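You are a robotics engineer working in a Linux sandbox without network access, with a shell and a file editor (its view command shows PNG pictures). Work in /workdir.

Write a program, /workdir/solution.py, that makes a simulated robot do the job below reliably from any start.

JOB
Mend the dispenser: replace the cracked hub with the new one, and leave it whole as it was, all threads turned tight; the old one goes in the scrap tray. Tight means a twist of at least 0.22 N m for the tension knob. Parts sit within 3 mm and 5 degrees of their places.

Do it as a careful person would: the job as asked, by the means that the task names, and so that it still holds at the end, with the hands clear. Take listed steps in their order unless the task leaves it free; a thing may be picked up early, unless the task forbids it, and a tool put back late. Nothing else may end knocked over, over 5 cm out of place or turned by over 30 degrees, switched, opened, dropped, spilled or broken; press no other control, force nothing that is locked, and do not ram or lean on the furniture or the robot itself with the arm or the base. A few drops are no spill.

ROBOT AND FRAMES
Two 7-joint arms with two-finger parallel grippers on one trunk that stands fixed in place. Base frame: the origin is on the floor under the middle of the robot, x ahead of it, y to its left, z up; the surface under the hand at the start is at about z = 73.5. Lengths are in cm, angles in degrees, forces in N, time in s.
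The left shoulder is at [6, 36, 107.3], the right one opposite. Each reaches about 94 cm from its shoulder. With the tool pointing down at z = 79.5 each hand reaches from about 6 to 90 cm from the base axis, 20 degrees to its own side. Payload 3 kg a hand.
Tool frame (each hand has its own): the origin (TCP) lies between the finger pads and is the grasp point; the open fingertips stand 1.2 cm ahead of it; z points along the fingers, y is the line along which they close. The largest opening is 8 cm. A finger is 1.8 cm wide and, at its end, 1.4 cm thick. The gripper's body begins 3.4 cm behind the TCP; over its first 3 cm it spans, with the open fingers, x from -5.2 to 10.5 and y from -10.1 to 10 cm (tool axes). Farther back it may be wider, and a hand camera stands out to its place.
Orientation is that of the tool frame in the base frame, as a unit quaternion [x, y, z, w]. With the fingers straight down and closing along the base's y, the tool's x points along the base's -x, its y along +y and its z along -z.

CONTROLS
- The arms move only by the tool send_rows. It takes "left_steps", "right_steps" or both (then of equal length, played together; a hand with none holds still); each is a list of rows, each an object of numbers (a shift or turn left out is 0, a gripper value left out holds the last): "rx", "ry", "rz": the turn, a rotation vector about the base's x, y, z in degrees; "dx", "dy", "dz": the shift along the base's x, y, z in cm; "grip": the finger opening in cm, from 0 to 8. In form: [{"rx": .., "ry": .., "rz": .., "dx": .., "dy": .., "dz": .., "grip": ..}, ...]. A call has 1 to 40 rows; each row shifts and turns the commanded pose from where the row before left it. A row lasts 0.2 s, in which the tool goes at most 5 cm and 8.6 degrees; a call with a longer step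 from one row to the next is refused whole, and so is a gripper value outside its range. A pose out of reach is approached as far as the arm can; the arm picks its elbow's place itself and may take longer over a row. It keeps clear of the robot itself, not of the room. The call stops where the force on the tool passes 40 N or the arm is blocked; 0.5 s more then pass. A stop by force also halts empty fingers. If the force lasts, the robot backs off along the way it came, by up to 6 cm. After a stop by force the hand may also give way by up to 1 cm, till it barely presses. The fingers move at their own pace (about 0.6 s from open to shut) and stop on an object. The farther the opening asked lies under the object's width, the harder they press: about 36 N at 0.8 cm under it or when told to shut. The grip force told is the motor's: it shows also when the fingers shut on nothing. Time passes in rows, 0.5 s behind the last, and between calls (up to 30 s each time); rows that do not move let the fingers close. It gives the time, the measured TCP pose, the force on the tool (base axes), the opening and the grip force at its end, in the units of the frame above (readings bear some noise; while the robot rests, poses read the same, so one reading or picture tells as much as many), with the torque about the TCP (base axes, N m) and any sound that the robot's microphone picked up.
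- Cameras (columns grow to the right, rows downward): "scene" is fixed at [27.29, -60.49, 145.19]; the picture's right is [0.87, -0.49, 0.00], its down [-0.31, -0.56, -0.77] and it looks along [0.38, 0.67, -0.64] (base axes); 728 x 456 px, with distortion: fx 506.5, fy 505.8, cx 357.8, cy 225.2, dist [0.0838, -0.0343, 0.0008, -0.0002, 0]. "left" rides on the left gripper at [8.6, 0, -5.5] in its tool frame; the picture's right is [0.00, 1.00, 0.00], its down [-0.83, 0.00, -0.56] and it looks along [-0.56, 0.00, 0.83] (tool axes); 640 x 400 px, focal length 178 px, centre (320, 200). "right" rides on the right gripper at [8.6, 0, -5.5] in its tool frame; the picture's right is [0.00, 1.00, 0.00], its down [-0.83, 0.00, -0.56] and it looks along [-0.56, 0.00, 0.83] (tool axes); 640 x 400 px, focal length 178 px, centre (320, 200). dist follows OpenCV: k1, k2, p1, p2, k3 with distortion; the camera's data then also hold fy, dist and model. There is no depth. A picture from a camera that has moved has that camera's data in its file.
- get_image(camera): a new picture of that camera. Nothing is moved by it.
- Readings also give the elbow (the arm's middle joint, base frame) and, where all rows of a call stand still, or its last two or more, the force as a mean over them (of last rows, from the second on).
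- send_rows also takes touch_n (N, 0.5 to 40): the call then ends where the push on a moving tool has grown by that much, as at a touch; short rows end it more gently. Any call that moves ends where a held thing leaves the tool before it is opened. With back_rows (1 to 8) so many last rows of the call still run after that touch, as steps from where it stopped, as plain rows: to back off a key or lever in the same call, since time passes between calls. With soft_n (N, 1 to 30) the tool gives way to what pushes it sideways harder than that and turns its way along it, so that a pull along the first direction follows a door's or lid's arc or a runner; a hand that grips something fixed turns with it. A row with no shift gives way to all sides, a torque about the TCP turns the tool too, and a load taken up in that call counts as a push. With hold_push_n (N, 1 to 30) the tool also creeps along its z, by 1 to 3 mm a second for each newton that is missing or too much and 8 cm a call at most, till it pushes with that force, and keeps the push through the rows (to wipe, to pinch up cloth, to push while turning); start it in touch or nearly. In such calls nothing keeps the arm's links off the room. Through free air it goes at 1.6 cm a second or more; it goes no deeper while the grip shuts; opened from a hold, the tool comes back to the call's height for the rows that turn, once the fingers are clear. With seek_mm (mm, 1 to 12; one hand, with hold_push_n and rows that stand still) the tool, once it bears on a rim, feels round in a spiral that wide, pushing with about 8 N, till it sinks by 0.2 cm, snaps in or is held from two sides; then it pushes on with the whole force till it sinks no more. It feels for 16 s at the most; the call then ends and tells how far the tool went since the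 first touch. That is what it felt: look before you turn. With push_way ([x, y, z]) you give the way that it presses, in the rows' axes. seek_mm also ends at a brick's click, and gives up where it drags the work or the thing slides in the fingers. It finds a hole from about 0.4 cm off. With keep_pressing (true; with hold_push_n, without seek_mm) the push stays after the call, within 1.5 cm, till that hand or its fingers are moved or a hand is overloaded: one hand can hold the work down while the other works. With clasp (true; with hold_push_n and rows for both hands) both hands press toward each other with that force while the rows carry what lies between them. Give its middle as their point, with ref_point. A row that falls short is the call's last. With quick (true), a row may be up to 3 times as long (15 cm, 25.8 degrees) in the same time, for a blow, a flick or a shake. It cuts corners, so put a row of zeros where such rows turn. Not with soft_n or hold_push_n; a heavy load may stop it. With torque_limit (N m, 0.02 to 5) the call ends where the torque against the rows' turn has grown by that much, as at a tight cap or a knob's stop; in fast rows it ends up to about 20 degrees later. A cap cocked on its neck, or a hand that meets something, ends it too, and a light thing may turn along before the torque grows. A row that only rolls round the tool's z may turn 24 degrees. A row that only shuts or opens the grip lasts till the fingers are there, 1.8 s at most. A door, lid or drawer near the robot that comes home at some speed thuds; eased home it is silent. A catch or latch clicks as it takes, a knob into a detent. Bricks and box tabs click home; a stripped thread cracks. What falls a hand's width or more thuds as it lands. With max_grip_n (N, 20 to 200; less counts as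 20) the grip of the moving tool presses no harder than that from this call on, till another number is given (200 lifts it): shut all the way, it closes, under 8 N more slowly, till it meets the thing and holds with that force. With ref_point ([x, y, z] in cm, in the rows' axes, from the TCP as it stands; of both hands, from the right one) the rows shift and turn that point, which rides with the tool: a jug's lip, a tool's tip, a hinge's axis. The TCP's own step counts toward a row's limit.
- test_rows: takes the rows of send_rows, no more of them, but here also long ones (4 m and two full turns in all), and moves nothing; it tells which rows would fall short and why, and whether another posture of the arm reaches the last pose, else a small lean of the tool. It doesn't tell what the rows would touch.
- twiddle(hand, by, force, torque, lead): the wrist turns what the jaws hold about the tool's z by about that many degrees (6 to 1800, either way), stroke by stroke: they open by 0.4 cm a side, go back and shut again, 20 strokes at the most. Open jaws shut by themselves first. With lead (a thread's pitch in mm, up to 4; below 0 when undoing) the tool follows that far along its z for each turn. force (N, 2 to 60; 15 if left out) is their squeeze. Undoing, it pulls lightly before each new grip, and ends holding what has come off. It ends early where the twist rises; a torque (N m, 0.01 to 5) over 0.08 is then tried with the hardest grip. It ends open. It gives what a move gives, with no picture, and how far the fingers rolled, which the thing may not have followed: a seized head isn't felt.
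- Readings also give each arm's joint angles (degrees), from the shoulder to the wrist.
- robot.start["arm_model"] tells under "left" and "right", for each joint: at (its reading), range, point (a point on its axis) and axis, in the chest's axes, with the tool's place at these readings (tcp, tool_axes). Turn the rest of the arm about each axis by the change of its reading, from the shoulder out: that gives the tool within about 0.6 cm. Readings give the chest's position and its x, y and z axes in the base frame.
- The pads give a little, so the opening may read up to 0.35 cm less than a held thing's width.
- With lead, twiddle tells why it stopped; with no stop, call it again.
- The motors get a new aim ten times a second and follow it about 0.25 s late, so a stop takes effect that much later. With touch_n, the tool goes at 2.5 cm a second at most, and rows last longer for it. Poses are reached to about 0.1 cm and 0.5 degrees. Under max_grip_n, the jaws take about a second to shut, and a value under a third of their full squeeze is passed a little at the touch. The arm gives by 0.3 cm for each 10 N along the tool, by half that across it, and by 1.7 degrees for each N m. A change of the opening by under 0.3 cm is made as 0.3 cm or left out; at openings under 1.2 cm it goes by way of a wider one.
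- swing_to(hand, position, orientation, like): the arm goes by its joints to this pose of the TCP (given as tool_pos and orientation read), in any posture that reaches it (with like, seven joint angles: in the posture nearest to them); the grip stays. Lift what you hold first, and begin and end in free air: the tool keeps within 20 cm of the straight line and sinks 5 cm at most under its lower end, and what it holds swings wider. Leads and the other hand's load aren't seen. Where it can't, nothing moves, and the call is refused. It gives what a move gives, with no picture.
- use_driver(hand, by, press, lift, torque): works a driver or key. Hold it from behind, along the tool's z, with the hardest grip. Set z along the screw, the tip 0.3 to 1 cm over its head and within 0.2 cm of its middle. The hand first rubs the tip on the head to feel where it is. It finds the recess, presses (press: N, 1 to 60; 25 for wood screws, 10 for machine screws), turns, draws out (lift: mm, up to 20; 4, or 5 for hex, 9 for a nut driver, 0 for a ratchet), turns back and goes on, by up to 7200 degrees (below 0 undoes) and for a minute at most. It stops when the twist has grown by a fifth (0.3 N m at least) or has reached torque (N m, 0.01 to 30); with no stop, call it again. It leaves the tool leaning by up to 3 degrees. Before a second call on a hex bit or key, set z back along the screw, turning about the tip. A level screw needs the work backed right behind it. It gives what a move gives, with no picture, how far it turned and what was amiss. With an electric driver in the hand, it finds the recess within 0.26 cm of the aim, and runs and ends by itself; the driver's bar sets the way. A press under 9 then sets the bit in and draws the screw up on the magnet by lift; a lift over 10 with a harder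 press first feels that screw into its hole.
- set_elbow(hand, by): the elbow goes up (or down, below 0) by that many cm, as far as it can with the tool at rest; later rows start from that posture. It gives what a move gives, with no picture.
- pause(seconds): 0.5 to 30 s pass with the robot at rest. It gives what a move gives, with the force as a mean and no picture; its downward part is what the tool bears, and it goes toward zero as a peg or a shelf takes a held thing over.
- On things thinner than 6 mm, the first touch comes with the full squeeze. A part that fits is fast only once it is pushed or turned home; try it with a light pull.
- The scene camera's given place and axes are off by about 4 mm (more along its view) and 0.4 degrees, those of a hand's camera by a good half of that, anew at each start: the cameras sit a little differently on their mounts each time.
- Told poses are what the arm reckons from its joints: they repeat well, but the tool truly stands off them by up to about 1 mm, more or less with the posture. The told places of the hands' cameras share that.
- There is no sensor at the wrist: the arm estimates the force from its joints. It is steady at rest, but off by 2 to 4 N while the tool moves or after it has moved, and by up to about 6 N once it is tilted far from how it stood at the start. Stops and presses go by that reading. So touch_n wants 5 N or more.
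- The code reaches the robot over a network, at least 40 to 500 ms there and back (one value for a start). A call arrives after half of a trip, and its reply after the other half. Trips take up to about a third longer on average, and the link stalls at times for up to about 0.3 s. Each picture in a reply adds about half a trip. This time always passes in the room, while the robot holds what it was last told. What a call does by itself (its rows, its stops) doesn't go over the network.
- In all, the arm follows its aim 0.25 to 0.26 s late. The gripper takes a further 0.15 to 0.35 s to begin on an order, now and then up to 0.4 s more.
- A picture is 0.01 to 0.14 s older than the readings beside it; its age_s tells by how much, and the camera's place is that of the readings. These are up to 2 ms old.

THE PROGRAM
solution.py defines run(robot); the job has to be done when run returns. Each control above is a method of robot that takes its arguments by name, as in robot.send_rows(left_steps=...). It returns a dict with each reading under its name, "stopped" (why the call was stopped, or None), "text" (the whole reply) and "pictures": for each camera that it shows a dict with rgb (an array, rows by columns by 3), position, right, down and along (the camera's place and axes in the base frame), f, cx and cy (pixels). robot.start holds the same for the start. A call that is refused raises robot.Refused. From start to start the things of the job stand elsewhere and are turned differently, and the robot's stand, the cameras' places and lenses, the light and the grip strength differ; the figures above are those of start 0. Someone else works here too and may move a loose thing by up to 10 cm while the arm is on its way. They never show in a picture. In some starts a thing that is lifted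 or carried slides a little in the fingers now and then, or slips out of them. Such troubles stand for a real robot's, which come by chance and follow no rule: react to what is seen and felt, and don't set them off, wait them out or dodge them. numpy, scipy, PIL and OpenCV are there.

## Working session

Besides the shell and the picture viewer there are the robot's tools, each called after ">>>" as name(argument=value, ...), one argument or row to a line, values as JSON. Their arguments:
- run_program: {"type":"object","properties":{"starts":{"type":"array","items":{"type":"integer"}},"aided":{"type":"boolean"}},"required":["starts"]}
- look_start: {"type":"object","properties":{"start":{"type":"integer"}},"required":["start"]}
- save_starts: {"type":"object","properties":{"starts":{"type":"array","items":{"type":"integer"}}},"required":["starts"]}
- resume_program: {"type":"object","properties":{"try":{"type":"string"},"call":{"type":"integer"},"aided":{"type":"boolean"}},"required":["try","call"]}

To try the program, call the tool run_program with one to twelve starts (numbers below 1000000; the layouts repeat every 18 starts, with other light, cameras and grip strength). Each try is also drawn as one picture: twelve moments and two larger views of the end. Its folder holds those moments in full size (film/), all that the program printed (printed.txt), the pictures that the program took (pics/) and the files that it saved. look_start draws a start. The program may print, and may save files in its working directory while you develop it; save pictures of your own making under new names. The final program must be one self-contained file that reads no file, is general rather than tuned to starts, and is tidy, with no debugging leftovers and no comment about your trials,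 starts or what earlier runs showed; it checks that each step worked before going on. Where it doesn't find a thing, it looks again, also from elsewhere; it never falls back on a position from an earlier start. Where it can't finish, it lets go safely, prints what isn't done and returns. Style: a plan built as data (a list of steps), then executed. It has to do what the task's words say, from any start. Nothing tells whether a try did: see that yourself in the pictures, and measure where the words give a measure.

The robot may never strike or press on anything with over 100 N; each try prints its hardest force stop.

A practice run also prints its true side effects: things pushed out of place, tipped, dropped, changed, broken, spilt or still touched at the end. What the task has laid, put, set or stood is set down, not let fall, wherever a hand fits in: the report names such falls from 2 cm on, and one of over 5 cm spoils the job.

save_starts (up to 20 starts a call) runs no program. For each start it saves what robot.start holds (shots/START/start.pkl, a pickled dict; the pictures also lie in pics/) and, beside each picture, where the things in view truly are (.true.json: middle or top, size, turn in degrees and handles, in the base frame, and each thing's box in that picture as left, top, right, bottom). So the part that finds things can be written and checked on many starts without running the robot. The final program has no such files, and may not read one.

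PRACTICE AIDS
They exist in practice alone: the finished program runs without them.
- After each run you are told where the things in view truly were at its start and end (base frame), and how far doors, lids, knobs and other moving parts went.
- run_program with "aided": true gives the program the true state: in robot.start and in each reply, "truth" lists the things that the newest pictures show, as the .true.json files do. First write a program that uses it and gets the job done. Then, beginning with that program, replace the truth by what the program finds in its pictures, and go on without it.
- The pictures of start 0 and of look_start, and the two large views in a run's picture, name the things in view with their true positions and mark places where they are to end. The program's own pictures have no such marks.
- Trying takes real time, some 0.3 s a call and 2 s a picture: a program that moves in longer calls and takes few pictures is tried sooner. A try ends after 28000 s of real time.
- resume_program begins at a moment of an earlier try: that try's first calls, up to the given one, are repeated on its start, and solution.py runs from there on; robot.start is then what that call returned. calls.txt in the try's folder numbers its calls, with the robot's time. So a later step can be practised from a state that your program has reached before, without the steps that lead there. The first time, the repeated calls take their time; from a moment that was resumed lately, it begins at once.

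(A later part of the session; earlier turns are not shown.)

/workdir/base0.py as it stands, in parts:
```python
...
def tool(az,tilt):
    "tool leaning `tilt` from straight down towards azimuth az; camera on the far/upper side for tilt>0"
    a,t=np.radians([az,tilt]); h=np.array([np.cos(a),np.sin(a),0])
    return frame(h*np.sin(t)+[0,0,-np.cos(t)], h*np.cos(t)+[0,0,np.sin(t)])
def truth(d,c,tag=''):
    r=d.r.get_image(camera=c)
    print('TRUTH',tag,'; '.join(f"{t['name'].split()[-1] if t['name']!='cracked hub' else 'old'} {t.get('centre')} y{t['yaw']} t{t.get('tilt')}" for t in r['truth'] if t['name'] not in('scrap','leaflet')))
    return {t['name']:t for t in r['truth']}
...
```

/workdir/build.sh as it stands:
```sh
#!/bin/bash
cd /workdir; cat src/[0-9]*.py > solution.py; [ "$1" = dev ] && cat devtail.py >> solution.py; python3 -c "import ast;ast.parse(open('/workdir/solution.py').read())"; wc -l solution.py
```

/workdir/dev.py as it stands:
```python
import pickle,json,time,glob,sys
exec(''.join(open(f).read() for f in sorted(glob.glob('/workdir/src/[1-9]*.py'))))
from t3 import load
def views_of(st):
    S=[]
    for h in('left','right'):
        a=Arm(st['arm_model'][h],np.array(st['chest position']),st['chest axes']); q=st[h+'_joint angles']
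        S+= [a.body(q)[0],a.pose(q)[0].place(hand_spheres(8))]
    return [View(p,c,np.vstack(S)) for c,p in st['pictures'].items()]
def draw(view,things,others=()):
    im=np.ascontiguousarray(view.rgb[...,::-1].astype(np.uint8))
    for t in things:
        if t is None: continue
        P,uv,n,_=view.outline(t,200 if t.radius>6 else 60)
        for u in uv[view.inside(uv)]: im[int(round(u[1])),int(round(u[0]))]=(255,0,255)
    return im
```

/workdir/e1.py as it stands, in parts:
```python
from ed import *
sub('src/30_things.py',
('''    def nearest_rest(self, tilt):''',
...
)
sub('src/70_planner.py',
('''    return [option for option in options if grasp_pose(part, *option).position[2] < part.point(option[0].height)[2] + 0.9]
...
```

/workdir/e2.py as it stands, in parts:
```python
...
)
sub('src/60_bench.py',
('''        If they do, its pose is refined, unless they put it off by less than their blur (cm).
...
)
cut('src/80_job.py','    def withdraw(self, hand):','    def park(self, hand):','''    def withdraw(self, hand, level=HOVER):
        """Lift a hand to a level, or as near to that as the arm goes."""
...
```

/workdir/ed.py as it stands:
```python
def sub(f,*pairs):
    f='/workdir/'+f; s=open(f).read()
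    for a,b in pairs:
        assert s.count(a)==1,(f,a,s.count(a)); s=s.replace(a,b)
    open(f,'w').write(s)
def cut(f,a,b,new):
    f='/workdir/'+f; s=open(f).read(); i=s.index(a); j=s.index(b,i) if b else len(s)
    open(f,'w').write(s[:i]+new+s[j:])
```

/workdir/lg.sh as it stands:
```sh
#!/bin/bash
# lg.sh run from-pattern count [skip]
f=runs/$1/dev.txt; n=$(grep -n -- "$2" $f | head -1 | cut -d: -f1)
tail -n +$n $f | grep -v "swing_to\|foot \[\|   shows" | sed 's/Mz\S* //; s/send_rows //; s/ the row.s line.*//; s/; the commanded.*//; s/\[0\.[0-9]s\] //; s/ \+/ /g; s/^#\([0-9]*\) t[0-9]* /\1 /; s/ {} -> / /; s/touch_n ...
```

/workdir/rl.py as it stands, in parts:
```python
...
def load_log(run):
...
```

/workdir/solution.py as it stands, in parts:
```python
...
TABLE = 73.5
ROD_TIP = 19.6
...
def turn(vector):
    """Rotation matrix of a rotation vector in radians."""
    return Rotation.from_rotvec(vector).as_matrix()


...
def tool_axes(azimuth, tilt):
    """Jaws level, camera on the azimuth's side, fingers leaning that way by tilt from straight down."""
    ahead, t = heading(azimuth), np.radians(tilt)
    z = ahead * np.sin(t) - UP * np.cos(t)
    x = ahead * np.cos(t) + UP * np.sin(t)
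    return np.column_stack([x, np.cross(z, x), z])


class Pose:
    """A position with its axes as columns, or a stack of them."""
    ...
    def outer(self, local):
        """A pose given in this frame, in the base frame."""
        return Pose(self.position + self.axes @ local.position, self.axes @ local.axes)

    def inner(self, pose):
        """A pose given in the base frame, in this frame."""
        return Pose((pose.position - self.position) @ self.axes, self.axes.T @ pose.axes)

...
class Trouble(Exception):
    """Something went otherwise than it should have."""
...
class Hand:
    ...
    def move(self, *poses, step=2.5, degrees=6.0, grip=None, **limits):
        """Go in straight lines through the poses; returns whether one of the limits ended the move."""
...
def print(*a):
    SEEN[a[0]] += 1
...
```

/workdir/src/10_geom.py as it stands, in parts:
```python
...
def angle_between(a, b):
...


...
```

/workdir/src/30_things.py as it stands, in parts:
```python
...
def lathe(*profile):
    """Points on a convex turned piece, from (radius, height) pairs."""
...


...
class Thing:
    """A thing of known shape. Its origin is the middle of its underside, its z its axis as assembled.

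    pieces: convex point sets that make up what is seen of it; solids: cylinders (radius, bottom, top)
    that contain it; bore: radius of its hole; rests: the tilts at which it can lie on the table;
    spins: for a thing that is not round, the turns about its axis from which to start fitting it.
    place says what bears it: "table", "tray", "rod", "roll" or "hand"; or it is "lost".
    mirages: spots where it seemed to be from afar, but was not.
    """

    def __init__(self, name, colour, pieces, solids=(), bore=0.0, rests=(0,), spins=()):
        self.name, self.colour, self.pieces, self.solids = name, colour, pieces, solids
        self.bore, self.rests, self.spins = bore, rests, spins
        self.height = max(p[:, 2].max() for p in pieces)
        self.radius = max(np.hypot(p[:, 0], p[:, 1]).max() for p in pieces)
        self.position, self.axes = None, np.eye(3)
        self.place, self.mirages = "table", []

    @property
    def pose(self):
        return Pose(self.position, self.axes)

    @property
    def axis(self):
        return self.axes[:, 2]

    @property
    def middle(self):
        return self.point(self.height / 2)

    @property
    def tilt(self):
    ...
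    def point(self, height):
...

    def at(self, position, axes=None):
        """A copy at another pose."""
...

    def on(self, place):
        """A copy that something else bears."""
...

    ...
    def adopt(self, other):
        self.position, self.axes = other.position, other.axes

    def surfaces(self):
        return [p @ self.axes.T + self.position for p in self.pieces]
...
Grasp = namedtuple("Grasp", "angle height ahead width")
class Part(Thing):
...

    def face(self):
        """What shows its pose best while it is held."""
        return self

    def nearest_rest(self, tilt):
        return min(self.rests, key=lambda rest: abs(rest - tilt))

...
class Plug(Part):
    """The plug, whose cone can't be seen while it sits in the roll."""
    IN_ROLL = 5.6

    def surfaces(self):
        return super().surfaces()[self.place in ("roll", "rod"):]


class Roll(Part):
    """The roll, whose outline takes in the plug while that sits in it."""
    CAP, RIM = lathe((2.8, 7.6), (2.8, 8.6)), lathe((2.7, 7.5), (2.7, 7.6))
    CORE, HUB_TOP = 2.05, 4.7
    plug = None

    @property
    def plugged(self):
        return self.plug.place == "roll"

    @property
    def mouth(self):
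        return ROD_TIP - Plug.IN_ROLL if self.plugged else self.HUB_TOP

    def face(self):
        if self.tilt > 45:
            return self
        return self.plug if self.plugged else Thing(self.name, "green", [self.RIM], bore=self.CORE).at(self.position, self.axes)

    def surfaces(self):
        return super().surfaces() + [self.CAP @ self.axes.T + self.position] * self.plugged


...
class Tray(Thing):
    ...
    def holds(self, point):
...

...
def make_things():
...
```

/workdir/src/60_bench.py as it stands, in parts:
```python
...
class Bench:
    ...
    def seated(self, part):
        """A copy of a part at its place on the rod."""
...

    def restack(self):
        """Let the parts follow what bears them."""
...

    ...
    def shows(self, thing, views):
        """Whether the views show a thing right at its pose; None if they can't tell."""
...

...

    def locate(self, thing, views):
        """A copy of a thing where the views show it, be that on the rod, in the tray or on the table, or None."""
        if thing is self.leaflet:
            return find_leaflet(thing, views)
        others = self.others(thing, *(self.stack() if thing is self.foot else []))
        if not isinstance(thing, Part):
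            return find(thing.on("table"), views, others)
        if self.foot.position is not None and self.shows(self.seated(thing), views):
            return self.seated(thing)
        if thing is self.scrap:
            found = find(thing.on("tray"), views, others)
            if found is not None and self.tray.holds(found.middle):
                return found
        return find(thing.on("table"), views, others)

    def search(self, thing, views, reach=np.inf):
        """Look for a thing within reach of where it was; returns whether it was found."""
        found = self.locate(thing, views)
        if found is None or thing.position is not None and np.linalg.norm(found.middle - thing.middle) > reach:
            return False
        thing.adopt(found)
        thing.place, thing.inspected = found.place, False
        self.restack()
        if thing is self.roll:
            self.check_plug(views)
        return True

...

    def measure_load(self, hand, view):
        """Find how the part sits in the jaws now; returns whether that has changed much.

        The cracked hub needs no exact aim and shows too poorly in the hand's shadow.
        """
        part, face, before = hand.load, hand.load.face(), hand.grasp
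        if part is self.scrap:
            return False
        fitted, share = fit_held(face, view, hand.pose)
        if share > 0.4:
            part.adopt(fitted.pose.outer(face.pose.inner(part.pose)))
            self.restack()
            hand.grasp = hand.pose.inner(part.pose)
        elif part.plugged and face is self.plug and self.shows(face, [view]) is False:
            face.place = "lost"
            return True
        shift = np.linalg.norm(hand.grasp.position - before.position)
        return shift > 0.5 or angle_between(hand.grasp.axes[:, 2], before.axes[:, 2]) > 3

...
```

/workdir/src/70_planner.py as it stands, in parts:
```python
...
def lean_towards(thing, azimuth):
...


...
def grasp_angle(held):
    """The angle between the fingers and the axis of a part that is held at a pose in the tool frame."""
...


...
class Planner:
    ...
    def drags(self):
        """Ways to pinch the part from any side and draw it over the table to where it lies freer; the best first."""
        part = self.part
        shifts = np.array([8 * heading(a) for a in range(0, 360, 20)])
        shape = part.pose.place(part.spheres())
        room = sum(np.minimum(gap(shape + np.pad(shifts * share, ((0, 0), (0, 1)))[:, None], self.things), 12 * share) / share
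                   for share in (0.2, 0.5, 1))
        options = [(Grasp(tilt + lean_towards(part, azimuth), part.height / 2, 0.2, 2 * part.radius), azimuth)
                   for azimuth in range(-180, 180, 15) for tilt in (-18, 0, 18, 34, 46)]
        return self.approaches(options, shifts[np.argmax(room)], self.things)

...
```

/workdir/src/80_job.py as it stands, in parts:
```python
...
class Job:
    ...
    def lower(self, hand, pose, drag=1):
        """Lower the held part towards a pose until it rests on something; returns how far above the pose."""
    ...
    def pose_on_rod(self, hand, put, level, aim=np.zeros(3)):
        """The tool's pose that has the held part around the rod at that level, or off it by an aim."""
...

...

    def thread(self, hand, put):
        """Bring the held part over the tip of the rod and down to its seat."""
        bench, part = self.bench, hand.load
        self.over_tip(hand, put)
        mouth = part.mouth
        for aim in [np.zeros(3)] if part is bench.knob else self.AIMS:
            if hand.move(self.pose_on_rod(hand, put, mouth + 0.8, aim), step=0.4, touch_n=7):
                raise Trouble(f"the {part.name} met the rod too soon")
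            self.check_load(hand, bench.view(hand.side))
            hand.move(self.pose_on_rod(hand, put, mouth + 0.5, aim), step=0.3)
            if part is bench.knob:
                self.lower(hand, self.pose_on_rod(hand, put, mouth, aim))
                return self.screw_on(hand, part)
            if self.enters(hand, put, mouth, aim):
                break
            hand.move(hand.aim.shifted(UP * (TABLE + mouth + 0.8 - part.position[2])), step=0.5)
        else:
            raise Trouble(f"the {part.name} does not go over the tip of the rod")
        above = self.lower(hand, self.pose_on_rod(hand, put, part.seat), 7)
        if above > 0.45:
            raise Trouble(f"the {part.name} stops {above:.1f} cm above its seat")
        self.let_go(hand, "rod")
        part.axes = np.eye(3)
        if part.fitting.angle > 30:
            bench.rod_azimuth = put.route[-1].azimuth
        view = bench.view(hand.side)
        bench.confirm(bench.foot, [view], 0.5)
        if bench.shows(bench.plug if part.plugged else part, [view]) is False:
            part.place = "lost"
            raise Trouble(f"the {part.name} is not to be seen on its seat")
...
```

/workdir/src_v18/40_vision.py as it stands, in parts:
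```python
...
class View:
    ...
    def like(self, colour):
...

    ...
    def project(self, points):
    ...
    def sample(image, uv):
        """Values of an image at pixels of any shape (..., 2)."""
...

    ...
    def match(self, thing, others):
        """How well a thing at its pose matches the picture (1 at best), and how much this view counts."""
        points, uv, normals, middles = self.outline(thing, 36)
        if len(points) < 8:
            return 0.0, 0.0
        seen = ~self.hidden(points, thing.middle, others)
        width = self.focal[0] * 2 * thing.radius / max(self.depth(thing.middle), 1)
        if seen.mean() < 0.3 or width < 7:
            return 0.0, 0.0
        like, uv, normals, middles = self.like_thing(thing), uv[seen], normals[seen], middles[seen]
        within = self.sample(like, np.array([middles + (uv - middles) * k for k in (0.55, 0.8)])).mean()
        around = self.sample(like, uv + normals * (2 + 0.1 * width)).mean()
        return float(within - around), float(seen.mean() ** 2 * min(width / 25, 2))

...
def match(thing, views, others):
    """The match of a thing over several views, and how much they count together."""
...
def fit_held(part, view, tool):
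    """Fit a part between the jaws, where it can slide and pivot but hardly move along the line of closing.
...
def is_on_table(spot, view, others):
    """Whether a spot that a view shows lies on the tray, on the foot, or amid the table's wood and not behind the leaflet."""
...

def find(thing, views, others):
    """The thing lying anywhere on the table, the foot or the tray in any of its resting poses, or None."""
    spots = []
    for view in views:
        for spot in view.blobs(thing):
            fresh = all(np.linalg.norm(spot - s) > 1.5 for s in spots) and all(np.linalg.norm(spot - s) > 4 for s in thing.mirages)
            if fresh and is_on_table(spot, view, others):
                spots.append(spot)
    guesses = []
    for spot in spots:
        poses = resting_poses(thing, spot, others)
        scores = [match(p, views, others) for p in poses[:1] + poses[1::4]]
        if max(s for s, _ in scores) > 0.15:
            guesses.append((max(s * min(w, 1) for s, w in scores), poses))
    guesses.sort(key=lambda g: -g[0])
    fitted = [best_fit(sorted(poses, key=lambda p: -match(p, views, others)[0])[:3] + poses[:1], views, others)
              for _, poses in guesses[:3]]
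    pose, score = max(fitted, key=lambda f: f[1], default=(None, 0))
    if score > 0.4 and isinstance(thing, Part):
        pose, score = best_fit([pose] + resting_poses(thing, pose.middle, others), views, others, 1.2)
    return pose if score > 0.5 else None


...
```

View /workdir/v/z.png

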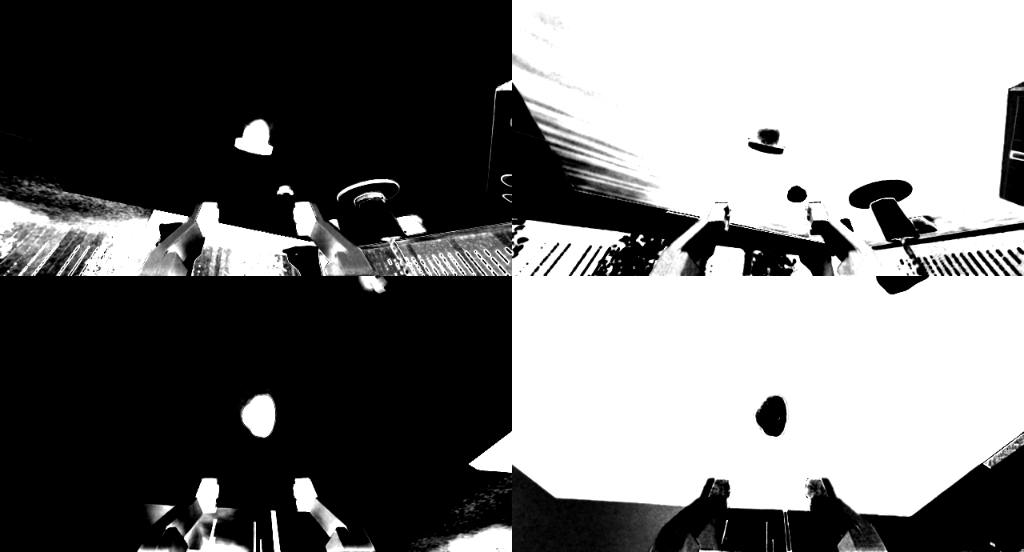

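```bash
cd /workdir; ./lg.sh 024_start51 "finds nothing" 3 ; n=$(grep -n "finds nothing" runs/024_start51/dev.txt | head -1 | cut -d: -f1); sed -n "$((n-10)),$((n))p" runs/024_start51/dev.txt | grep -v swing | cut -c1-170;  grep -n "measure_load" runs/024_start51/dev.txt | awk 'NR%22==0' | cut -c1-170 | head -20
```

```text
>>> While trying to put down what is still held: the roll finds nothing to rest on.
1635 l 5 [52.78, 5.62, 89.14] F[0.4, -2.3, -0.5] w5.17 
 measure_load #1636 False in hand [-17.38 -0.31 3.41] axis [80.8 1.2] plug [53.02 5.01 90.66] tilt 0.1 err [0.22 0.01 1.26] ttilt 9
#1627 t2410 send_rows l 14 {'touch_n': 14} -> [69.91, 19.92, 112.86] F[1.0, -2.2, -0.2] Mz-0.35 w5.17 
   shows [0.0s] #1628 plug None m[0. 0.]
   measure_load [0.1s] #1628 False in hand [-17.38  -0.31   3.41] axis [80.8  1.2] plug [ 70.15  19.24 114.37] tilt 0.0 err [ 0.25 -0.06  1.17] ttilt 9
   plan_put [0.8s] roll->table cost 0.39 az -89 spot [53.   5.  77.3] tilt 0
#1629 t2417 send_rows l 26 {} -> [52.73, 5.69, 96.18] F[0.3, -3.2, -0.2] Mz-0.1 w5.17 
   shows [0.0s] #1631 plug None m[0. 0.]
   measure_load [0.1s] #1631 False in hand [-17.38  -0.31   3.41] axis [80.8  1.2] plug [52.94  5.03 97.71] tilt 0.0 err [0.14 0.03 1.21] ttilt 9
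#1632 t2420 send_rows l 9 {'touch_n': 7} -> [52.87, 5.67, 91.87] F[1.4, -2.1, -0.8] Mz-0.22 w5.17 
#1633 t2428 send_rows l 40 {'touch_n': 6} -> [52.86, 5.59, 85.86] F[0.6, -2.2, 0.9] Mz-0.06 w5.17 
#1634 t2431 send_rows l 12 {'touch_n': 6} -> [52.85, 5.57, 84.12] F[1.9, -2.3, 1.3] Mz-0.02 w5.17 
>>> While trying to put down what is still held: the roll finds nothing to rest on.
286:   measure_load [0.1s] #259 False in hand [-6.67 -0.07  0.51] axis [88.1  0.1] plug [70.46 19.29 95.37] tilt 0.3 err [ 0.06  0.09 -0.03] ttilt 1
408:   measure_load [0.1s] #371 False in hand [-6.78 -0.03  0.34] axis [90.8 -0.1] plug [70.56 19.37 95.45] tilt 0.1 err [ 0.06  0.07 -0.05] ttilt 1
542:   measure_load [0.1s] #482 False in hand [-17.38  -0.31   3.41] axis [80.8  1.2] plug [ 70.37  19.24 107.59] tilt 0.3 err [ 0.17 -0.06  1.19] ttilt 9
678:   measure_load [0.1s] #594 False in hand [-17.38  -0.31   3.41] axis [80.8  1.2] plug [ 70.53  19.13 107.51] tilt 0.1 err [0.23 0.03 1.21] ttilt 9
814:   measure_load [0.1s] #706 False in hand [-17.38  -0.31   3.41] axis [80.8  1.2] plug [ 70.54  19.26 107.53] tilt 0.4 err [ 0.24 -0.04  1.23] ttilt 9
958:   measure_load [0.1s] #825 False in hand [-17.38  -0.31   3.41] axis [80.8  1.2] plug [70.71 31.81 89.48] tilt 32.4 err [ 0.21 -0.69  0.98] ttilt 42
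1095:   measure_load [0.0s] #940 False in hand [-17.38  -0.31   3.41] axis [80.8  1.2] plug [ 70.2   19.29 107.52] tilt 0.4 err [ 0.2  -0.01  1.22] ttilt 10
1231:   measure_load [0.0s] #1052 False in hand [-17.38  -0.31   3.41] axis [80.8  1.2] plug [ 70.47  18.98 107.55] tilt 0.1 err [ 0.17 -0.02  1.25] ttilt 9
1367:   measure_load [0.0s] #1164 False in hand [-17.38  -0.31   3.41] axis [80.8  1.2] plug [ 70.31  19.24 107.5 ] tilt 0.4 err [0.21 0.04 1.2 ] ttilt 10
1503:   measure_load [0.1s] #1276 False in hand [-17.38  -0.31   3.41] axis [80.8  1.2] plug [ 70.49  19.13 107.6 ] tilt 0.0 err [0.19 0.03 1.2 ] ttilt 9
1639:   measure_load [0.0s] #1388 False in hand [-17.38  -0.31   3.41] axis [80.8  1.2] plug [ 70.44  19.26 107.56] tilt 0.3 err [ 0.14 -0.04  1.16] ttilt 9
1783:   measure_load [0.1s] #1507 False in hand [-17.38  -0.31   3.41] axis [80.8  1.2] plug [70.61 31.83 89.49] tilt 32.7 err [ 0.21 -0.67  0.99] ttilt 42
1920:   measure_load [0.0s] #1622 False in hand [-17.38  -0.31   3.41] axis [80.8  1.2] plug [ 70.17  19.27 107.57] tilt 0.3 err [ 0.17 -0.03  1.17] ttilt 9
2043:   measure_load [0.1s] #1711 False in hand [-17.38  -0.31   3.41] axis [80.8  1.2] plug [52.99  4.99 97.77] tilt 0.2 err [ 0.19 -0.01  1.17] ttilt 9
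2164:   measure_load [0.1s] #1799 False in hand [-17.38  -0.31   3.41] axis [80.8  1.2] plug [53.01  5.02 97.7 ] tilt 0.1 err [0.21 0.02 1.2 ] ttilt 9
```

```bash
cd /workdir; cat > e3.py <<'EOF'
from ed import *
sub('src/30_things.py',
('''        self.position, self.axes = other.position, other.axes

''','''        self.position, self.axes = other.position, Rotation.from_matrix(other.axes).as_matrix()

    def may_be_at(self, spot, reach):
        """Whether a spot lies within reach of where it was, and is no mirage."""
        near = self.position is None or np.linalg.norm(spot - self.middle) < reach
        return near and all(np.linalg.norm(spot - mirage) > 4 for mirage in self.mirages)

'''),
('''    @property
    def mouth(self):
        """The height of its underside over the table at which its bore has to be in line on the way down."""
        return ROD_TIP

''',''),
('''    CORE, HUB_TOP = 2.05, 4.7
''','''    CORE = 2.05
'''),
('''    @property
    def mouth(self):
        return ROD_TIP - Plug.IN_ROLL if self.plugged else self.HUB_TOP

''',''),
('''    mirages: spots where it seemed to be from afar, but was not.
    """

''','''    mirages: spots where it seemed to be from afar, but was not.
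    """
    PROBES = (0.55, 0.8)  # how far from its middle to its outline its colour is tested

'''),
('''    IN_ROLL = 5.6

''','''    IN_ROLL = 5.6
    PROBES = (0.76, 0.86)  # beyond the bore of the roll, which is as dark as the plug

'''),
)
sub('src/40_vision.py',
('for k in (0.55, 0.8)]','for k in thing.PROBES]'),
('def find(thing, views, others):','def find(thing, views, others, reach):'),
('''            fresh = all(np.linalg.norm(spot - s) > 1.5 for s in spots) and all(np.linalg.norm(spot - s) > 4 for s in thing.mirages)
            if fresh and is_on_table(spot, view, others):
''','''            fresh = all(np.linalg.norm(spot - other) > 1.5 for other in spots)
            if fresh and thing.may_be_at(spot, reach) and is_on_table(spot, view, others):
'''),
)
sub('src/60_bench.py',
('def locate(self, thing, views):','def locate(self, thing, views, reach):'),
('''            return find(thing.on("table"), views, others)
        if self.foot.position is not None and self.shows(self.seated(thing), views):
            return self.seated(thing)
        if thing is self.scrap:
            found = find(thing.on("tray"), views, others)
            if found is not None and self.tray.holds(found.middle):
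                return found
        return find(thing.on("table"), views, others)
''','''            return find(thing.on("table"), views, others, reach)
        seat = self.seated(thing)
        if thing.may_be_at(seat.middle, reach) and self.shows(seat, views):
            return seat
        if thing is self.scrap:
            found = find(thing.on("tray"), views, others, reach)
            if found is not None and self.tray.holds(found.middle):
                return found
        return find(thing.on("table"), views, others, reach)
'''),
('''        found = self.locate(thing, views)
        if found is None or thing.position is not None and np.linalg.norm(found.middle - thing.middle) > reach:
''','''        found = self.locate(thing, views, reach)
        if found is None:
'''),
('''        if share > 0.4:
            part.adopt(fitted.pose.outer(face.pose.inner(part.pose)))
            self.restack()
            hand.grasp = hand.pose.inner(part.pose)
        elif part.plugged and face is self.plug and self.shows(face, [view]) is False:
            face.place = "lost"
            return True
''','''        if part.plugged and face is self.plug and match(fitted, [view], [])[0] < 0.45:
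            self.plug.place = "lost"
            raise Trouble("the plug is no longer in the roll")
        if share > 0.4:
            part.adopt(fitted.pose.outer(face.pose.inner(part.pose)))
            self.restack()
            hand.grasp = hand.pose.inner(part.pose)
'''),
)
sub('src/70_planner.py',
('''        """Ways to pinch the part from any side and draw it over the table to where it lies freer; the best first."""''',
 '''        """Ways to pinch the part from any side and draw it to where it lies freer and nearer; the best first."""'''),
('''        options = [(Grasp(tilt + lean_towards(part, azimuth), part.height / 2''',
 '''        room -= np.maximum(np.linalg.norm(part.middle + shifts - [56, 0.4 * self.arm.shoulder[1], TABLE], axis=1), 15)
        options = [(Grasp(tilt + lean_towards(part, azimuth), part.height / 2'''),
)
sub('src/80_job.py',
('        mouth = part.mouth\n','        mouth = ROD_TIP - Plug.IN_ROLL * part.plugged\n'),
('''        above = self.lower(hand, self.pose_on_rod(hand, put, part.seat), 7)
        if above > 0.45:
            raise Trouble(f"the {part.name} stops {above:.1f} cm above its seat")
        self.let_go''','''        self.seat(hand, put)
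        self.let_go'''),
('''    def thread(self, hand, put):''','''    def seat(self, hand, put):
        """Lower the held part along the rod to its seat. The roll, with its wide bore, may have to be swung onto the hub."""
        part, held = hand.load, hand.grasp
        top, back = held.position + held.axes[:, 2] * part.height, np.copysign(1, grasp_angle(held) - part.fitting.angle)
        for swing in (0, 4, 8, -4, -8) if part is self.bench.roll else (0,):
            if swing:
                spin, level = turn([0, np.radians(swing * back), 0]), part.position[2] - TABLE
                hand.grasp = Pose(top + spin @ (held.position - top), spin @ held.axes)
                hand.move(self.pose_on_rod(hand, put, level + 0.8), step=0.3, degrees=2)
            above = self.lower(hand, self.pose_on_rod(hand, put, part.seat), 7)
            if -1 < above < 0.45:
                return
        raise Trouble(f"the {part.name} comes to rest {above:.1f} cm off its seat")

    def thread(self, hand, put):'''),
)
EOF
python3 e3.py; ./build.sh dev; grep -n "find(\|locate(" *.py | grep -v "^solution\|^e[0-9]" | cut -c1-120 | head; python3 - <<'EOF'
import solution as S, numpy as np
held=S.Pose([0,0,0],S.tool_axes(0,88).T)
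print(S.grasp_angle(held), S.grasp_angle(S.Pose([0,0,0],S.turn([0,np.radians(4),0])@held.axes)))
EOF
```

```text
2053 solution.py
t23.py:15:            p=x.on('table'); f=find(p,V,others)
t25.py:26:    p=make_things()['plug'].on('table'); f=find(p,[v],[])
t28.py:10:r=find(p,V,oth); print(r and (r.middle,r.tilt))
t5.py:10:        f=find(X[n],V,O); F.append(f)
88.0 83.99999999999999
```

```bash
cd /workdir; cat > t29.py <<'EOF'
from rl import *
import re,glob
rows=[]
for d in sorted(glob.glob('runs/01[5-8]_*')+glob.glob('runs/02[2-9]_*')):
    try: txt=open(d+'/dev.txt').read()
    except: continue
    L=re.findall(r'measure_load \[\S+\] #(\d+) \w+ in hand \[([^\]]*)\] axis \[([^\]]*)\] (plug|roll) ',txt)
    if not L: continue
    out,view=load_log(d[5:])
    for n,p,a,what in L[:14]:
        n=int(n); n=n if out[n][0]!='scene' else n-1
        v=view(n); p=np.array(p.split(),float); a=float(a.split()[0])
        if not 60<a<95 or abs(p[0]+6.2)>1: continue
        tr=v.truth.get('green film roll'); tp=v.truth.get('black roll plug')
        T=make_things(); roll,plug=T['roll'],T['plug']
        P=v.tool.outer(Pose(p,tool_axes(0,a).T)); roll.adopt(P); plug.adopt(Pose(roll.point(5.6),roll.axes))
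        if tr is None: continue
        if np.linalg.norm(np.array(tr['centre'])-roll.middle)>1.5: continue
        has=tp is not None and np.linalg.norm(np.array(tp['centre'])-tr['centre'])<4.5
        f,share=fit_held(plug,v,v.tool)
        ring=lathe((2.38,7.6))@roll.axes.T+roll.position
        g=v.sample(v.like('green'),v.project(ring)).mean()
        ring=lathe((2.3,3))@f.axes.T+f.position
        k=v.sample(v.like('dark'),v.project(ring)).mean()
        rows.append((has,match(f,[v],[])[0],g,k,share,d[5:],n))
pickle.dump(rows,open('t29.pkl','wb'))
for has in (True,False):
    R=[r for r in rows if r[0]==has]; A=np.array([r[1:5] for r in R]); print(has,len(R)); print(np.percentile(A,[0,1,5,50,95,99,100],axis=0).round(2).T)
    print([(r[5],r[6],round(r[1],2)) for r in sorted(R,key=lambda r:r[1]*(1 if has else -1))[:5]])
EOF
python3 t29.py
```

```text
True 232
[[0.57 0.62 0.71 0.94 1.   1.   1.  ]
 [0.   0.   0.   0.   0.   0.   0.  ]
 [0.63 0.76 0.88 1.   1.   1.   1.  ]
 [0.72 0.77 0.85 0.96 0.99 0.99 0.99]]
[('018_start35', 145, 0.57), ('018_start35', 76, 0.58), ('017_start22', 154, 0.62), ('018_start35', 148, 0.63), ('022_start46', 75, 0.65)]
False 39
[[-0.13 -0.11 -0.05  0.25  0.41  0.67  0.8 ]
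 [ 0.45  0.5   0.62  0.89  1.    1.    1.  ]
 [ 0.    0.01  0.03  0.34  0.44  0.69  0.82]
 [ 0.19  0.2   0.22  0.27  0.34  0.52  0.63]]
[('024_start49', 190, 0.8), ('024_start49', 237, 0.47), ('024_start49', 216, 0.41), ('022_start41', 220, 0.41), ('024_start49', 255, 0.38)]
```

```bash
cd /workdir; cat > e4.py <<'EOF'
from ed import *
sub('src/30_things.py',
('''    def face(self):
        """What shows its pose best while it is held."""
        return self

''',''),
('''    def face(self):
        if self.tilt > 45:
            return self
        return self.plug if self.plugged else Thing(self.name, "green", [self.RIM], bore=self.CORE).at(self.position, self.axes)

''','''    def rim(self):
        """Its upper end, which the plug covers."""
        return Thing(self.name, "green", [self.RIM], bore=self.CORE).at(self.position, self.axes)

    def is_bare(self, view):
        ring = lathe(((self.CORE + self.radius) / 2, self.height)) @ self.axes.T + self.position
        return view.sample(view.like("green"), view.project(ring)).mean() > 0.35

'''),
)
cut('src/60_bench.py','    def measure_load(','        shift = np.linalg.norm(hand.grasp','''    def face(self, part, view):
        """What shows the pose of a held part best. The side of the roll mirrors the table, so that is its top."""
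        if part is not self.roll or angle_between(part.axis, view.eye - part.point(part.height)) > 50:
            return part
        if part.plugged and part.is_bare(view):
            self.plug.place = "lost"
            raise Trouble("the plug is no longer in the roll")
        return self.plug if part.plugged else part.rim()

    def measure_load(self, hand, view):
        """Find how the part sits in the jaws now; returns whether that has changed much.

        The cracked hub needs no exact aim and shows too poorly in the hand's shadow.
        """
        part, face, before = hand.load, self.face(hand.load, view), hand.grasp
        if part is self.scrap:
            return False
        fitted, share = fit_held(face, view, hand.pose)
        if share > 0.4:
            part.adopt(fitted.pose.outer(face.pose.inner(part.pose)))
            self.restack()
            hand.grasp = hand.pose.inner(part.pose)
''')
EOF
python3 e4.py; ./build.sh dev; cat > t30.py <<'EOF'
from rl import *
import re
for run in ('022_start46','023_start46','024_start46','024_start55','024_start49','022_start41'):
    out,view=load_log(run); txt=open(f'runs/{run}/dev.txt').read()
    L=re.findall(r'measure_load \[\S+\] #(\d+) \w+ in hand \[([^\]]*)\] axis \[([^\]]*)\] (plug|roll) ',txt); res=[]
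    for n,p,a,w in L[:16]:
        n=int(n); n=n if out[n][0]!='scene' else n-1
        v=view(n); tr=v.truth.get('green film roll'); tp=v.truth.get('black roll plug')
        if tr is None or tp is not None and np.linalg.norm(np.array(tp['centre'])-tr['centre'])<4.5 or not 60<float(a.split()[0])<95: continue
        roll=make_things()['roll']; roll.adopt(v.tool.outer(Pose([-6.2,0,1.63],tool_axes(0,78).T)))
        f,share=fit_held(roll.rim(),v,v.tool); tt=tr['tilt']; tt=min(tt,180-tt)
        res.append(f"{n}: s{share:.2f} e{(f.point(3.8)-tr['centre']).round(2)} {f.tilt-tt:.1f}")
    print(run,' | '.join(res[:7]))
EOF
python3 t30.py
```

```text
2058 solution.py
022_start46 233: s0.97 e[-0.   -0.07 -0.14] 0.3 | 235: s0.97 e[-0.05 -0.05 -0.13] -0.1 | 238: s0.82 e[-0.06 -0.11 -0.19] 0.1 | 240: s0.82 e[-0.07 -0.11 -0.18] 0.1 | 242: s0.97 e[ 0.03 -0.05 -0.12] 0.2 | 245: s0.81 e[ 0.   -0.01 -0.19] 0.4 | 248: s0.81 e[-0.01 -0.06 -0.14] -0.0
023_start46 187: s0.94 e[-0.04  0.15 -0.08] -0.9 | 189: s0.83 e[-0.01 -0.11 -0.19] -0.5 | 206: s0.81 e[ 0.05 -0.03 -0.17] 0.1 | 208: s0.97 e[ 0.01 -0.04 -0.09] 0.1 | 211: s0.82 e[-0.09 -0.1  -0.08] 0.5 | 215: s0.72 e[-0.06 -0.08 -0.14] 0.4 | 267: s0.23 e[ 4.86 31.92  0.28] 5.0
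024_start46 206: s0.80 e[-0.04 -0.06 -0.19] 0.1 | 208: s0.97 e[ 0.    0.01 -0.11] 0.4 | 211: s0.82 e[-0.02 -0.   -0.18] 0.4 | 215: s0.72 e[ 0.   -0.11 -0.18] 0.1 | 369: s0.14 e[-13.32  41.27  -0.7 ] 11.0 | 371: s0.18 e[ 3.73 14.34  6.47] 30.2 | 374: s0.16 e[1.000e-02 5.000e-01 1.594e+01] 11.3
024_start55 223: s0.97 e[-0.22  0.29  0.04] 0.2 | 225: s0.97 e[-0.05  0.28  0.18] -0.0 | 228: s0.95 e[-0.16  0.32  0.11] 0.2 | 232: s0.86 e[-0.17  0.36  0.03] 0.1
024_start49 190: s0.95 e[-0.06 -0.2  -0.22] -0.7 | 192: s0.69 e[-0.04  0.29 -0.25] 1.1 | 210: s0.79 e[-0.03  0.16  0.11] 0.3 | 213: s0.97 e[0.07 0.09 0.01] 0.1 | 216: s0.91 e[0.06 0.18 0.12] 0.2 | 219: s0.90 e[0.02 0.17 0.05] 0.2 | 225: s0.90 e[0.03 0.15 0.06] 0.2
022_start41 193: s0.95 e[0.1  0.32 0.19] -1.1 | 195: s0.83 e[-0.02 -0.2   0.39] 1.3 | 212: s0.81 e[-0.13  0.19  0.32] 0.7 | 214: s0.96 e[-0.13 -0.02  0.44] -0.0 | 217: s0.89 e[-0.15  0.19  0.36] -0.1 | 220: s0.89 e[-0.09  0.19  0.39] -0.1 | 246: s0.13 e[-21.5  -46.93  -0.72] 11.0
```

```bash
cd /workdir; ./build.sh dev; cat inject.py >> solution.py
```

```text
2058 solution.py
```

>>> run_program(
  starts=[46,49,51,55],
  aided=true,
)

```text
start 46: the program ran to its end; ended at 912 s after 327 calls; force stops 0; side effects: none; picture: runs/025_start46/film.png
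truly, at the start (base frame, cm): dispenser foot middle [60.4, 8.1, 83.3], turned -114.0 degrees; hub middle [68.7, -7.6, 75.0], turned 84.0 degrees; green film roll middle [60.4, 8.1, 80.0], turned -114.0 degrees; black roll plug middle [60.4, 8.1, 83.3], turned -114.0 degrees; dispenser grip middle [60.4, 8.1, 88.5], turned -114.0 degrees; tension knob middle [60.3, 8.1, 93.6], turned -114.0 degrees; cracked hub middle [60.4, 8.1, 76.7], turned -114.0 degrees; scrap top [56.0, -26.0, 73.9], turned -90.0 degrees; scrap tray middle [56.0, -26.0, 75.2], turned -90.0 degrees
truly, at the end (base frame, cm): dispenser foot middle [60.3, 8.1, 83.3], turned -116.0 degrees; hub middle [60.4, 8.1, 76.7], turned 68.0 degrees; green film roll middle [60.3, 8.0, 80.0], turned -143.0 degrees; black roll plug middle [60.3, 8.0, 83.3], turned -121.0 degrees; dispenser grip middle [60.4, 8.1, 88.5], turned -30.0 degrees; tension knob middle [60.3, 8.1, 93.6], turned -46.0 degrees; cracked hub middle [55.9, -25.7, 75.4], turned -103.0 degrees; scrap top [56.0, -26.0, 73.9], turned -90.0 degrees
(practice drop of the roll, turned 52)
While trying to fit the roll: dropped.
(practice drop of the knob, turned 50)
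While trying to screw the knob on tight: dropped.

start 49: the program ran to its end; ended at 1199 s after 439 calls; force stops 0; side effects: none; picture: runs/025_start49/film.png
truly, at the start (base frame, cm): dispenser foot middle [67.2, -1.6, 83.3], turned -73.0 degrees; hub middle [87.1, -10.4, 75.0], turned -88.0 degrees; green film roll middle [67.2, -1.6, 80.0], turned -73.0 degrees; black roll plug middle [67.2, -1.6, 83.3], turned -73.0 degrees; dispenser grip middle [67.2, -1.6, 88.5], turned -73.0 degrees; tension knob middle [67.2, -1.6, 93.6], turned -73.0 degrees; cracked hub middle [67.2, -1.6, 76.7], turned -73.0 degrees; scrap top [71.0, -26.0, 73.9], turned -90.0 degrees
truly, at the end (base frame, cm): dispenser foot middle [67.2, -1.6, 83.3], turned -76.0 degrees; hub middle [67.2, -1.5, 76.7], turned -165.0 degrees; green film roll middle [67.3, -1.6, 80.0], turned -56.0 degrees; black roll plug middle [67.2, -1.6, 83.3], turned 165.0 degrees; dispenser grip middle [67.2, -1.7, 88.5], turned 149.0 degrees; tension knob middle [67.2, -1.6, 93.6], turned -44.0 degrees; cracked hub middle [70.7, -26.5, 75.4], turned -77.0 degrees; scrap top [71.0, -26.0, 73.9], turned -90.0 degrees
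(practice drop of the roll, turned 41)
While trying to fit the roll: dropped.
While trying to fit the roll: the right arm does not find the roll where it was.
(practice drop of the knob, turned 53)
While trying to screw the knob on tight: dropped.

start 51: the program ran to its end; ended at 1194 s after 464 calls; force stops 0; side effects: none; picture: runs/025_start51/film.png
truly, at the start (base frame, cm): dispenser foot middle [70.4, 19.1, 83.3], turned -84.0 degrees; hub middle [74.3, 6.0, 75.0], turned 96.0 degrees; green film roll middle [70.4, 19.1, 80.0], turned -84.0 degrees; black roll plug middle [70.4, 19.1, 83.3], turned -84.0 degrees; dispenser grip middle [70.4, 19.1, 88.5], turned -84.0 degrees; tension knob middle [70.4, 19.1, 93.6], turned -84.0 degrees; cracked hub middle [70.4, 19.1, 76.7], turned -84.0 degrees; scrap top [71.0, -16.0, 73.9], turned -90.0 degrees
truly, at the end (base frame, cm): dispenser foot middle [70.3, 19.0, 83.3], turned -89.0 degrees; hub middle [70.3, 19.1, 76.7], turned -86.0 degrees; green film roll middle [70.3, 19.0, 80.0], turned 18.0 degrees; black roll plug middle [70.3, 19.0, 83.3], turned 72.0 degrees; dispenser grip middle [70.3, 19.1, 88.5], turned 13.0 degrees; tension knob middle [70.3, 19.0, 93.6], turned -34.0 degrees; cracked hub middle [71.3, -15.9, 75.4], turned -89.0 degrees; scrap top [71.0, -16.0, 73.9], turned -90.0 degrees
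(practice drop of the new hub, turned 75)
While trying to fit the new hub: dropped.
While trying to fit the new hub: the new hub has slipped out of the jaws.
While trying to fit the new hub: the left arm met something on its way to the new hub.
The new hub has been moved.
While trying to fit the new hub: things are no longer where the move was planned for.
(practice drop of the roll, turned 65)
While trying to fit the roll: dropped.
While trying to fit the roll: the plug is no longer in the roll.
While trying to fit the grip: the grip has slipped out of the jaws.

start 55: the program ran to its end; ended at 1121 s after 432 calls; force stops 0; side effects: none; picture: runs/025_start55/film.png
truly, at the start (base frame, cm): dispenser foot middle [67.1, 19.6, 83.3], turned -117.0 degrees; hub middle [74.8, 3.6, 75.0], turned -174.0 degrees; green film roll middle [67.1, 19.6, 80.0], turned -117.0 degrees; black roll plug middle [67.1, 19.6, 83.3], turned -117.0 degrees; dispenser grip middle [67.1, 19.6, 88.5], turned -117.0 degrees; tension knob middle [67.1, 19.6, 93.6], turned -117.0 degrees; cracked hub middle [67.1, 19.6, 76.7], turned -117.0 degrees; scrap top [74.8, -11.3, 73.9], turned 5.0 degrees; scrap tray middle [74.8, -11.3, 75.2], turned 5.0 degrees
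truly, at the end (base frame, cm): dispenser foot middle [67.1, 19.6, 83.3], turned -118.0 degrees; hub middle [67.0, 19.6, 76.7], turned -160.0 degrees; green film roll middle [67.1, 19.6, 80.0], turned -91.0 degrees; black roll plug middle [67.1, 19.6, 83.3], turned 135.0 degrees; dispenser grip middle [67.0, 19.7, 88.5], turned -8.0 degrees; tension knob middle [67.1, 19.6, 93.6], turned -70.0 degrees; cracked hub middle [74.8, -10.9, 75.4], turned -148.0 degrees; scrap top [74.8, -11.3, 73.9], turned 5.0 degrees
(practice drop of the roll, turned 54)
While trying to fit the roll: dropped.
(practice drop of the knob, turned 20)
While trying to screw the knob on tight: dropped.
```

```bash
cd /workdir; n=$(grep -n "does not find" runs/025_start49/dev.txt | head -1 | cut -d: -f1); sed -n "$((n-9)),$((n+5))p" runs/025_start49/dev.txt | grep -v swing | cut -c1-150; echo; n=$(grep -n "met something" runs/025_start51/dev.txt | head -1 | cut -d: -f1); sed -n "$((n-34)),$((n+8))p" runs/025_start51/dev.txt | grep -v "swing\|shows" | cut -c1-150
```

```text
#197 t564 send_rows l 5 {} -> [43.65, 22.92, 81.81] F[-0.5, 2.6, 1.0] Mz-0.33 w7.32 
   confirm [0.0s] #198 True m[0.58 2.  ] roll [43.98 28.81 77.3 ] tilt 0.0 err [-0.02 -0.09 -0.  ] ttilt 0
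   choose [0.5s] roll->rod right cost 0.15 az 105 angle 78
#199 t568 send_rows l 13 {} -> [43.71, 22.93, 106.5] F[1.4, 2.6, 0.5] Mz-0.24 w7.32 
   confirm [0.0s] #203 True m[0.65 1.1 ] roll [43.97 28.88 77.3 ] tilt 0.0 err [-0.03 -0.02 -0.  ] ttilt 0
#204 t578 send_rows r 11 {} -> [45.57, 23.0, 81.22] F[2.8, 2.2, 0.6] Mz0.33 w8.0 
   confirm [0.0s] #205 False m[-0.  2.] roll [43.97 28.88 77.3 ] tilt 0.0 err [-8.63 -1.32 -0.  ] ttilt 0
>>> While trying to fit the roll: the right arm does not find the roll where it was.
#206 t579 send_rows r 1 {} -> [45.54, 22.99, 81.2] F[3.8, 2.0, 0.0] Mz0.44 w8.0 
#207 t583 send_rows r 14 {} -> [45.61, 22.99, 106.47] F[1.3, 2.8, 0.0] Mz0.29 w8.0 
   shows [0.0s] #210 roll False m[-0.05  1.46]
   search [2.9s] #210 True table plug:table roll [53.4  30.42 77.3 ] tilt 0.0 err [-0.    0.12 -0.  ] ttilt 0

#183 t549 send_rows l 8 {} -> [46.72, -19.33, 87.52] F[0.4, 1.0, 1.7] Mz0.04 w5.55 
   search [1.8s] #184 True table plug:roll new hub [ 46.9 -19.3  75. ] tilt 0.0 err [ 0.1 -0.  -0. ] ttilt 0
   inspect [2.0s] done
   choose [0.6s] new hub->rod left cost 0.14 az -120 angle 67
#185 t554 send_rows l 11 {} -> [46.77, -19.28, 106.4] F[0.5, -0.5, 1.7] Mz-0.09 w5.55 
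   confirm [0.0s] #188 True m[1.   1.08] new hub [ 46.86 -19.26  75.  ] tilt 0.0 err [ 0.06  0.04 -0.  ] ttilt 0
#189 t560 send_rows l 12 {} -> [49.78, -14.18, 79.06] F[0.4, -1.0, 1.9] Mz-0.06 w7.05 
   confirm [0.0s] #190 True m[1. 2.] new hub [ 46.85 -19.31  75.  ] tilt 0.0 err [ 0.05 -0.01 -0.  ] ttilt 0
#191 t562 send_rows l 9 {'touch_n': 9} -> [47.66, -17.81, 77.32] F[-0.4, -2.0, 1.7] Mz-0.2 w7.05 
#192 t564 send_rows l 6 {'touch_n': 7} -> [47.03, -18.93, 76.66] F[0.4, -0.6, 1.4] Mz-0.15 w7.05 
#193 t566 send_rows l 1 {} -> [47.05, -18.97, 76.67] F[0.0, -0.3, 4.9] Mz-0.2 w3.44 
#194 t567 send_rows l 5 {} -> [47.0, -18.95, 80.77] F[0.6, -2.1, 0.7] Mz-0.37 w0.0 stopped in row 5 (left hand): the held thing left the tool; the com
#195 t569 pause l 0 {'seconds': 1} -> [47.01, -18.95, 80.75] F[-0.1, -2.2, 1.1] Mz-0.2 w0.0 
>>> While trying to fit the new hub: the new hub has slipped out of the jaws.
#196 t570 send_rows l 1 {} -> [47.01, -18.95, 80.75] F[-0.1, -2.4, 1.0] Mz-0.21 w7.96 
#197 t574 send_rows l 15 {} -> [49.74, -14.11, 106.54] F[1.5, -1.3, 1.9] Mz-0.41 w7.96 
   search [3.7s] #200 True table plug:roll new hub [ 46.99 -19.52  75.  ] tilt 0.0 err [ 0.09 -0.02 -0.  ] ttilt 0
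#202 t585 send_rows l 8 {} -> [49.97, -19.11, 87.55] F[0.4, 0.9, 1.7] Mz0.04 w7.96 
#204 t588 send_rows l 11 {} -> [49.99, -19.15, 106.48] F[-0.7, 0.4, -0.6] Mz-0.14 w7.96 
#206 t596 send_rows l 8 {} -> [47.05, -19.57, 87.48] F[0.7, 1.2, 0.6] Mz-0.14 w7.96 
   search [1.3s] #207 True table plug:roll new hub [ 47.03 -19.48  75.  ] tilt 0.0 err [ 0.13  0.02 -0.  ] ttilt 0
   inspect [1.5s] done
   choose [0.5s] new hub->rod left cost 0.14 az -120 angle 67
#208 t601 send_rows l 11 {} -> [47.06, -19.5, 106.47] F[0.8, 0.1, 1.4] Mz-0.08 w7.96 
   confirm [0.0s] #211 True m[1.   1.08] new hub [ 47.   -19.49  75.  ] tilt 0.0 err [ 0.1   0.01 -0.  ] ttilt 0
#212 t606 send_rows l 12 {} -> [49.88, -14.36, 79.04] F[0.8, -1.9, 2.2] Mz-0.11 w7.06 
   confirm [0.0s] #213 True m[1. 2.] new hub [ 47.04 -19.4   75.  ] tilt 0.0 err [-0.76 -1.6  -0.  ] ttilt 0
#214 t609 send_rows l 9 {'touch_n': 9} -> [47.96, -17.79, 77.47] F[1.0, -0.5, 4.7] Mz-0.16 w7.06 
#215 t610 send_rows l 7 {'touch_n': 7} -> [47.84, -18.19, 77.41] F[0.7, -0.9, 1.6] Mz-0.05 w7.06 stopped in row 4 (left hand): TOUCH the row's line, a
>>> While trying to fit the new hub: the left arm met something on its way to the new hub.
#216 t611 send_rows l 1 {} -> [47.86, -18.19, 77.42] F[0.8, -0.8, 1.6] Mz-0.04 w7.96 
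#217 t615 send_rows l 16 {} -> [50.57, -13.32, 106.59] F[1.2, -1.2, 0.5] Mz-0.29 w7.96 
   choose [0.5s] new hub->rod left cost 0.28 az 0 angle 67
   confirm [0.0s] #220 True m[1.   2.35] new hub [ 49.24 -14.6   75.  ] tilt 0.0 err [ 0.04  0.   -0.  ] ttilt 0
>>> The new hub has been moved.
>>> While trying to fit the new hub: things are no longer where the move was planned for.
#221 t621 send_rows l 1 {} -> [41.14, -19.38, 106.48] F[0.4, -0.6, -2.0] Mz-0.27 w7.96 
```

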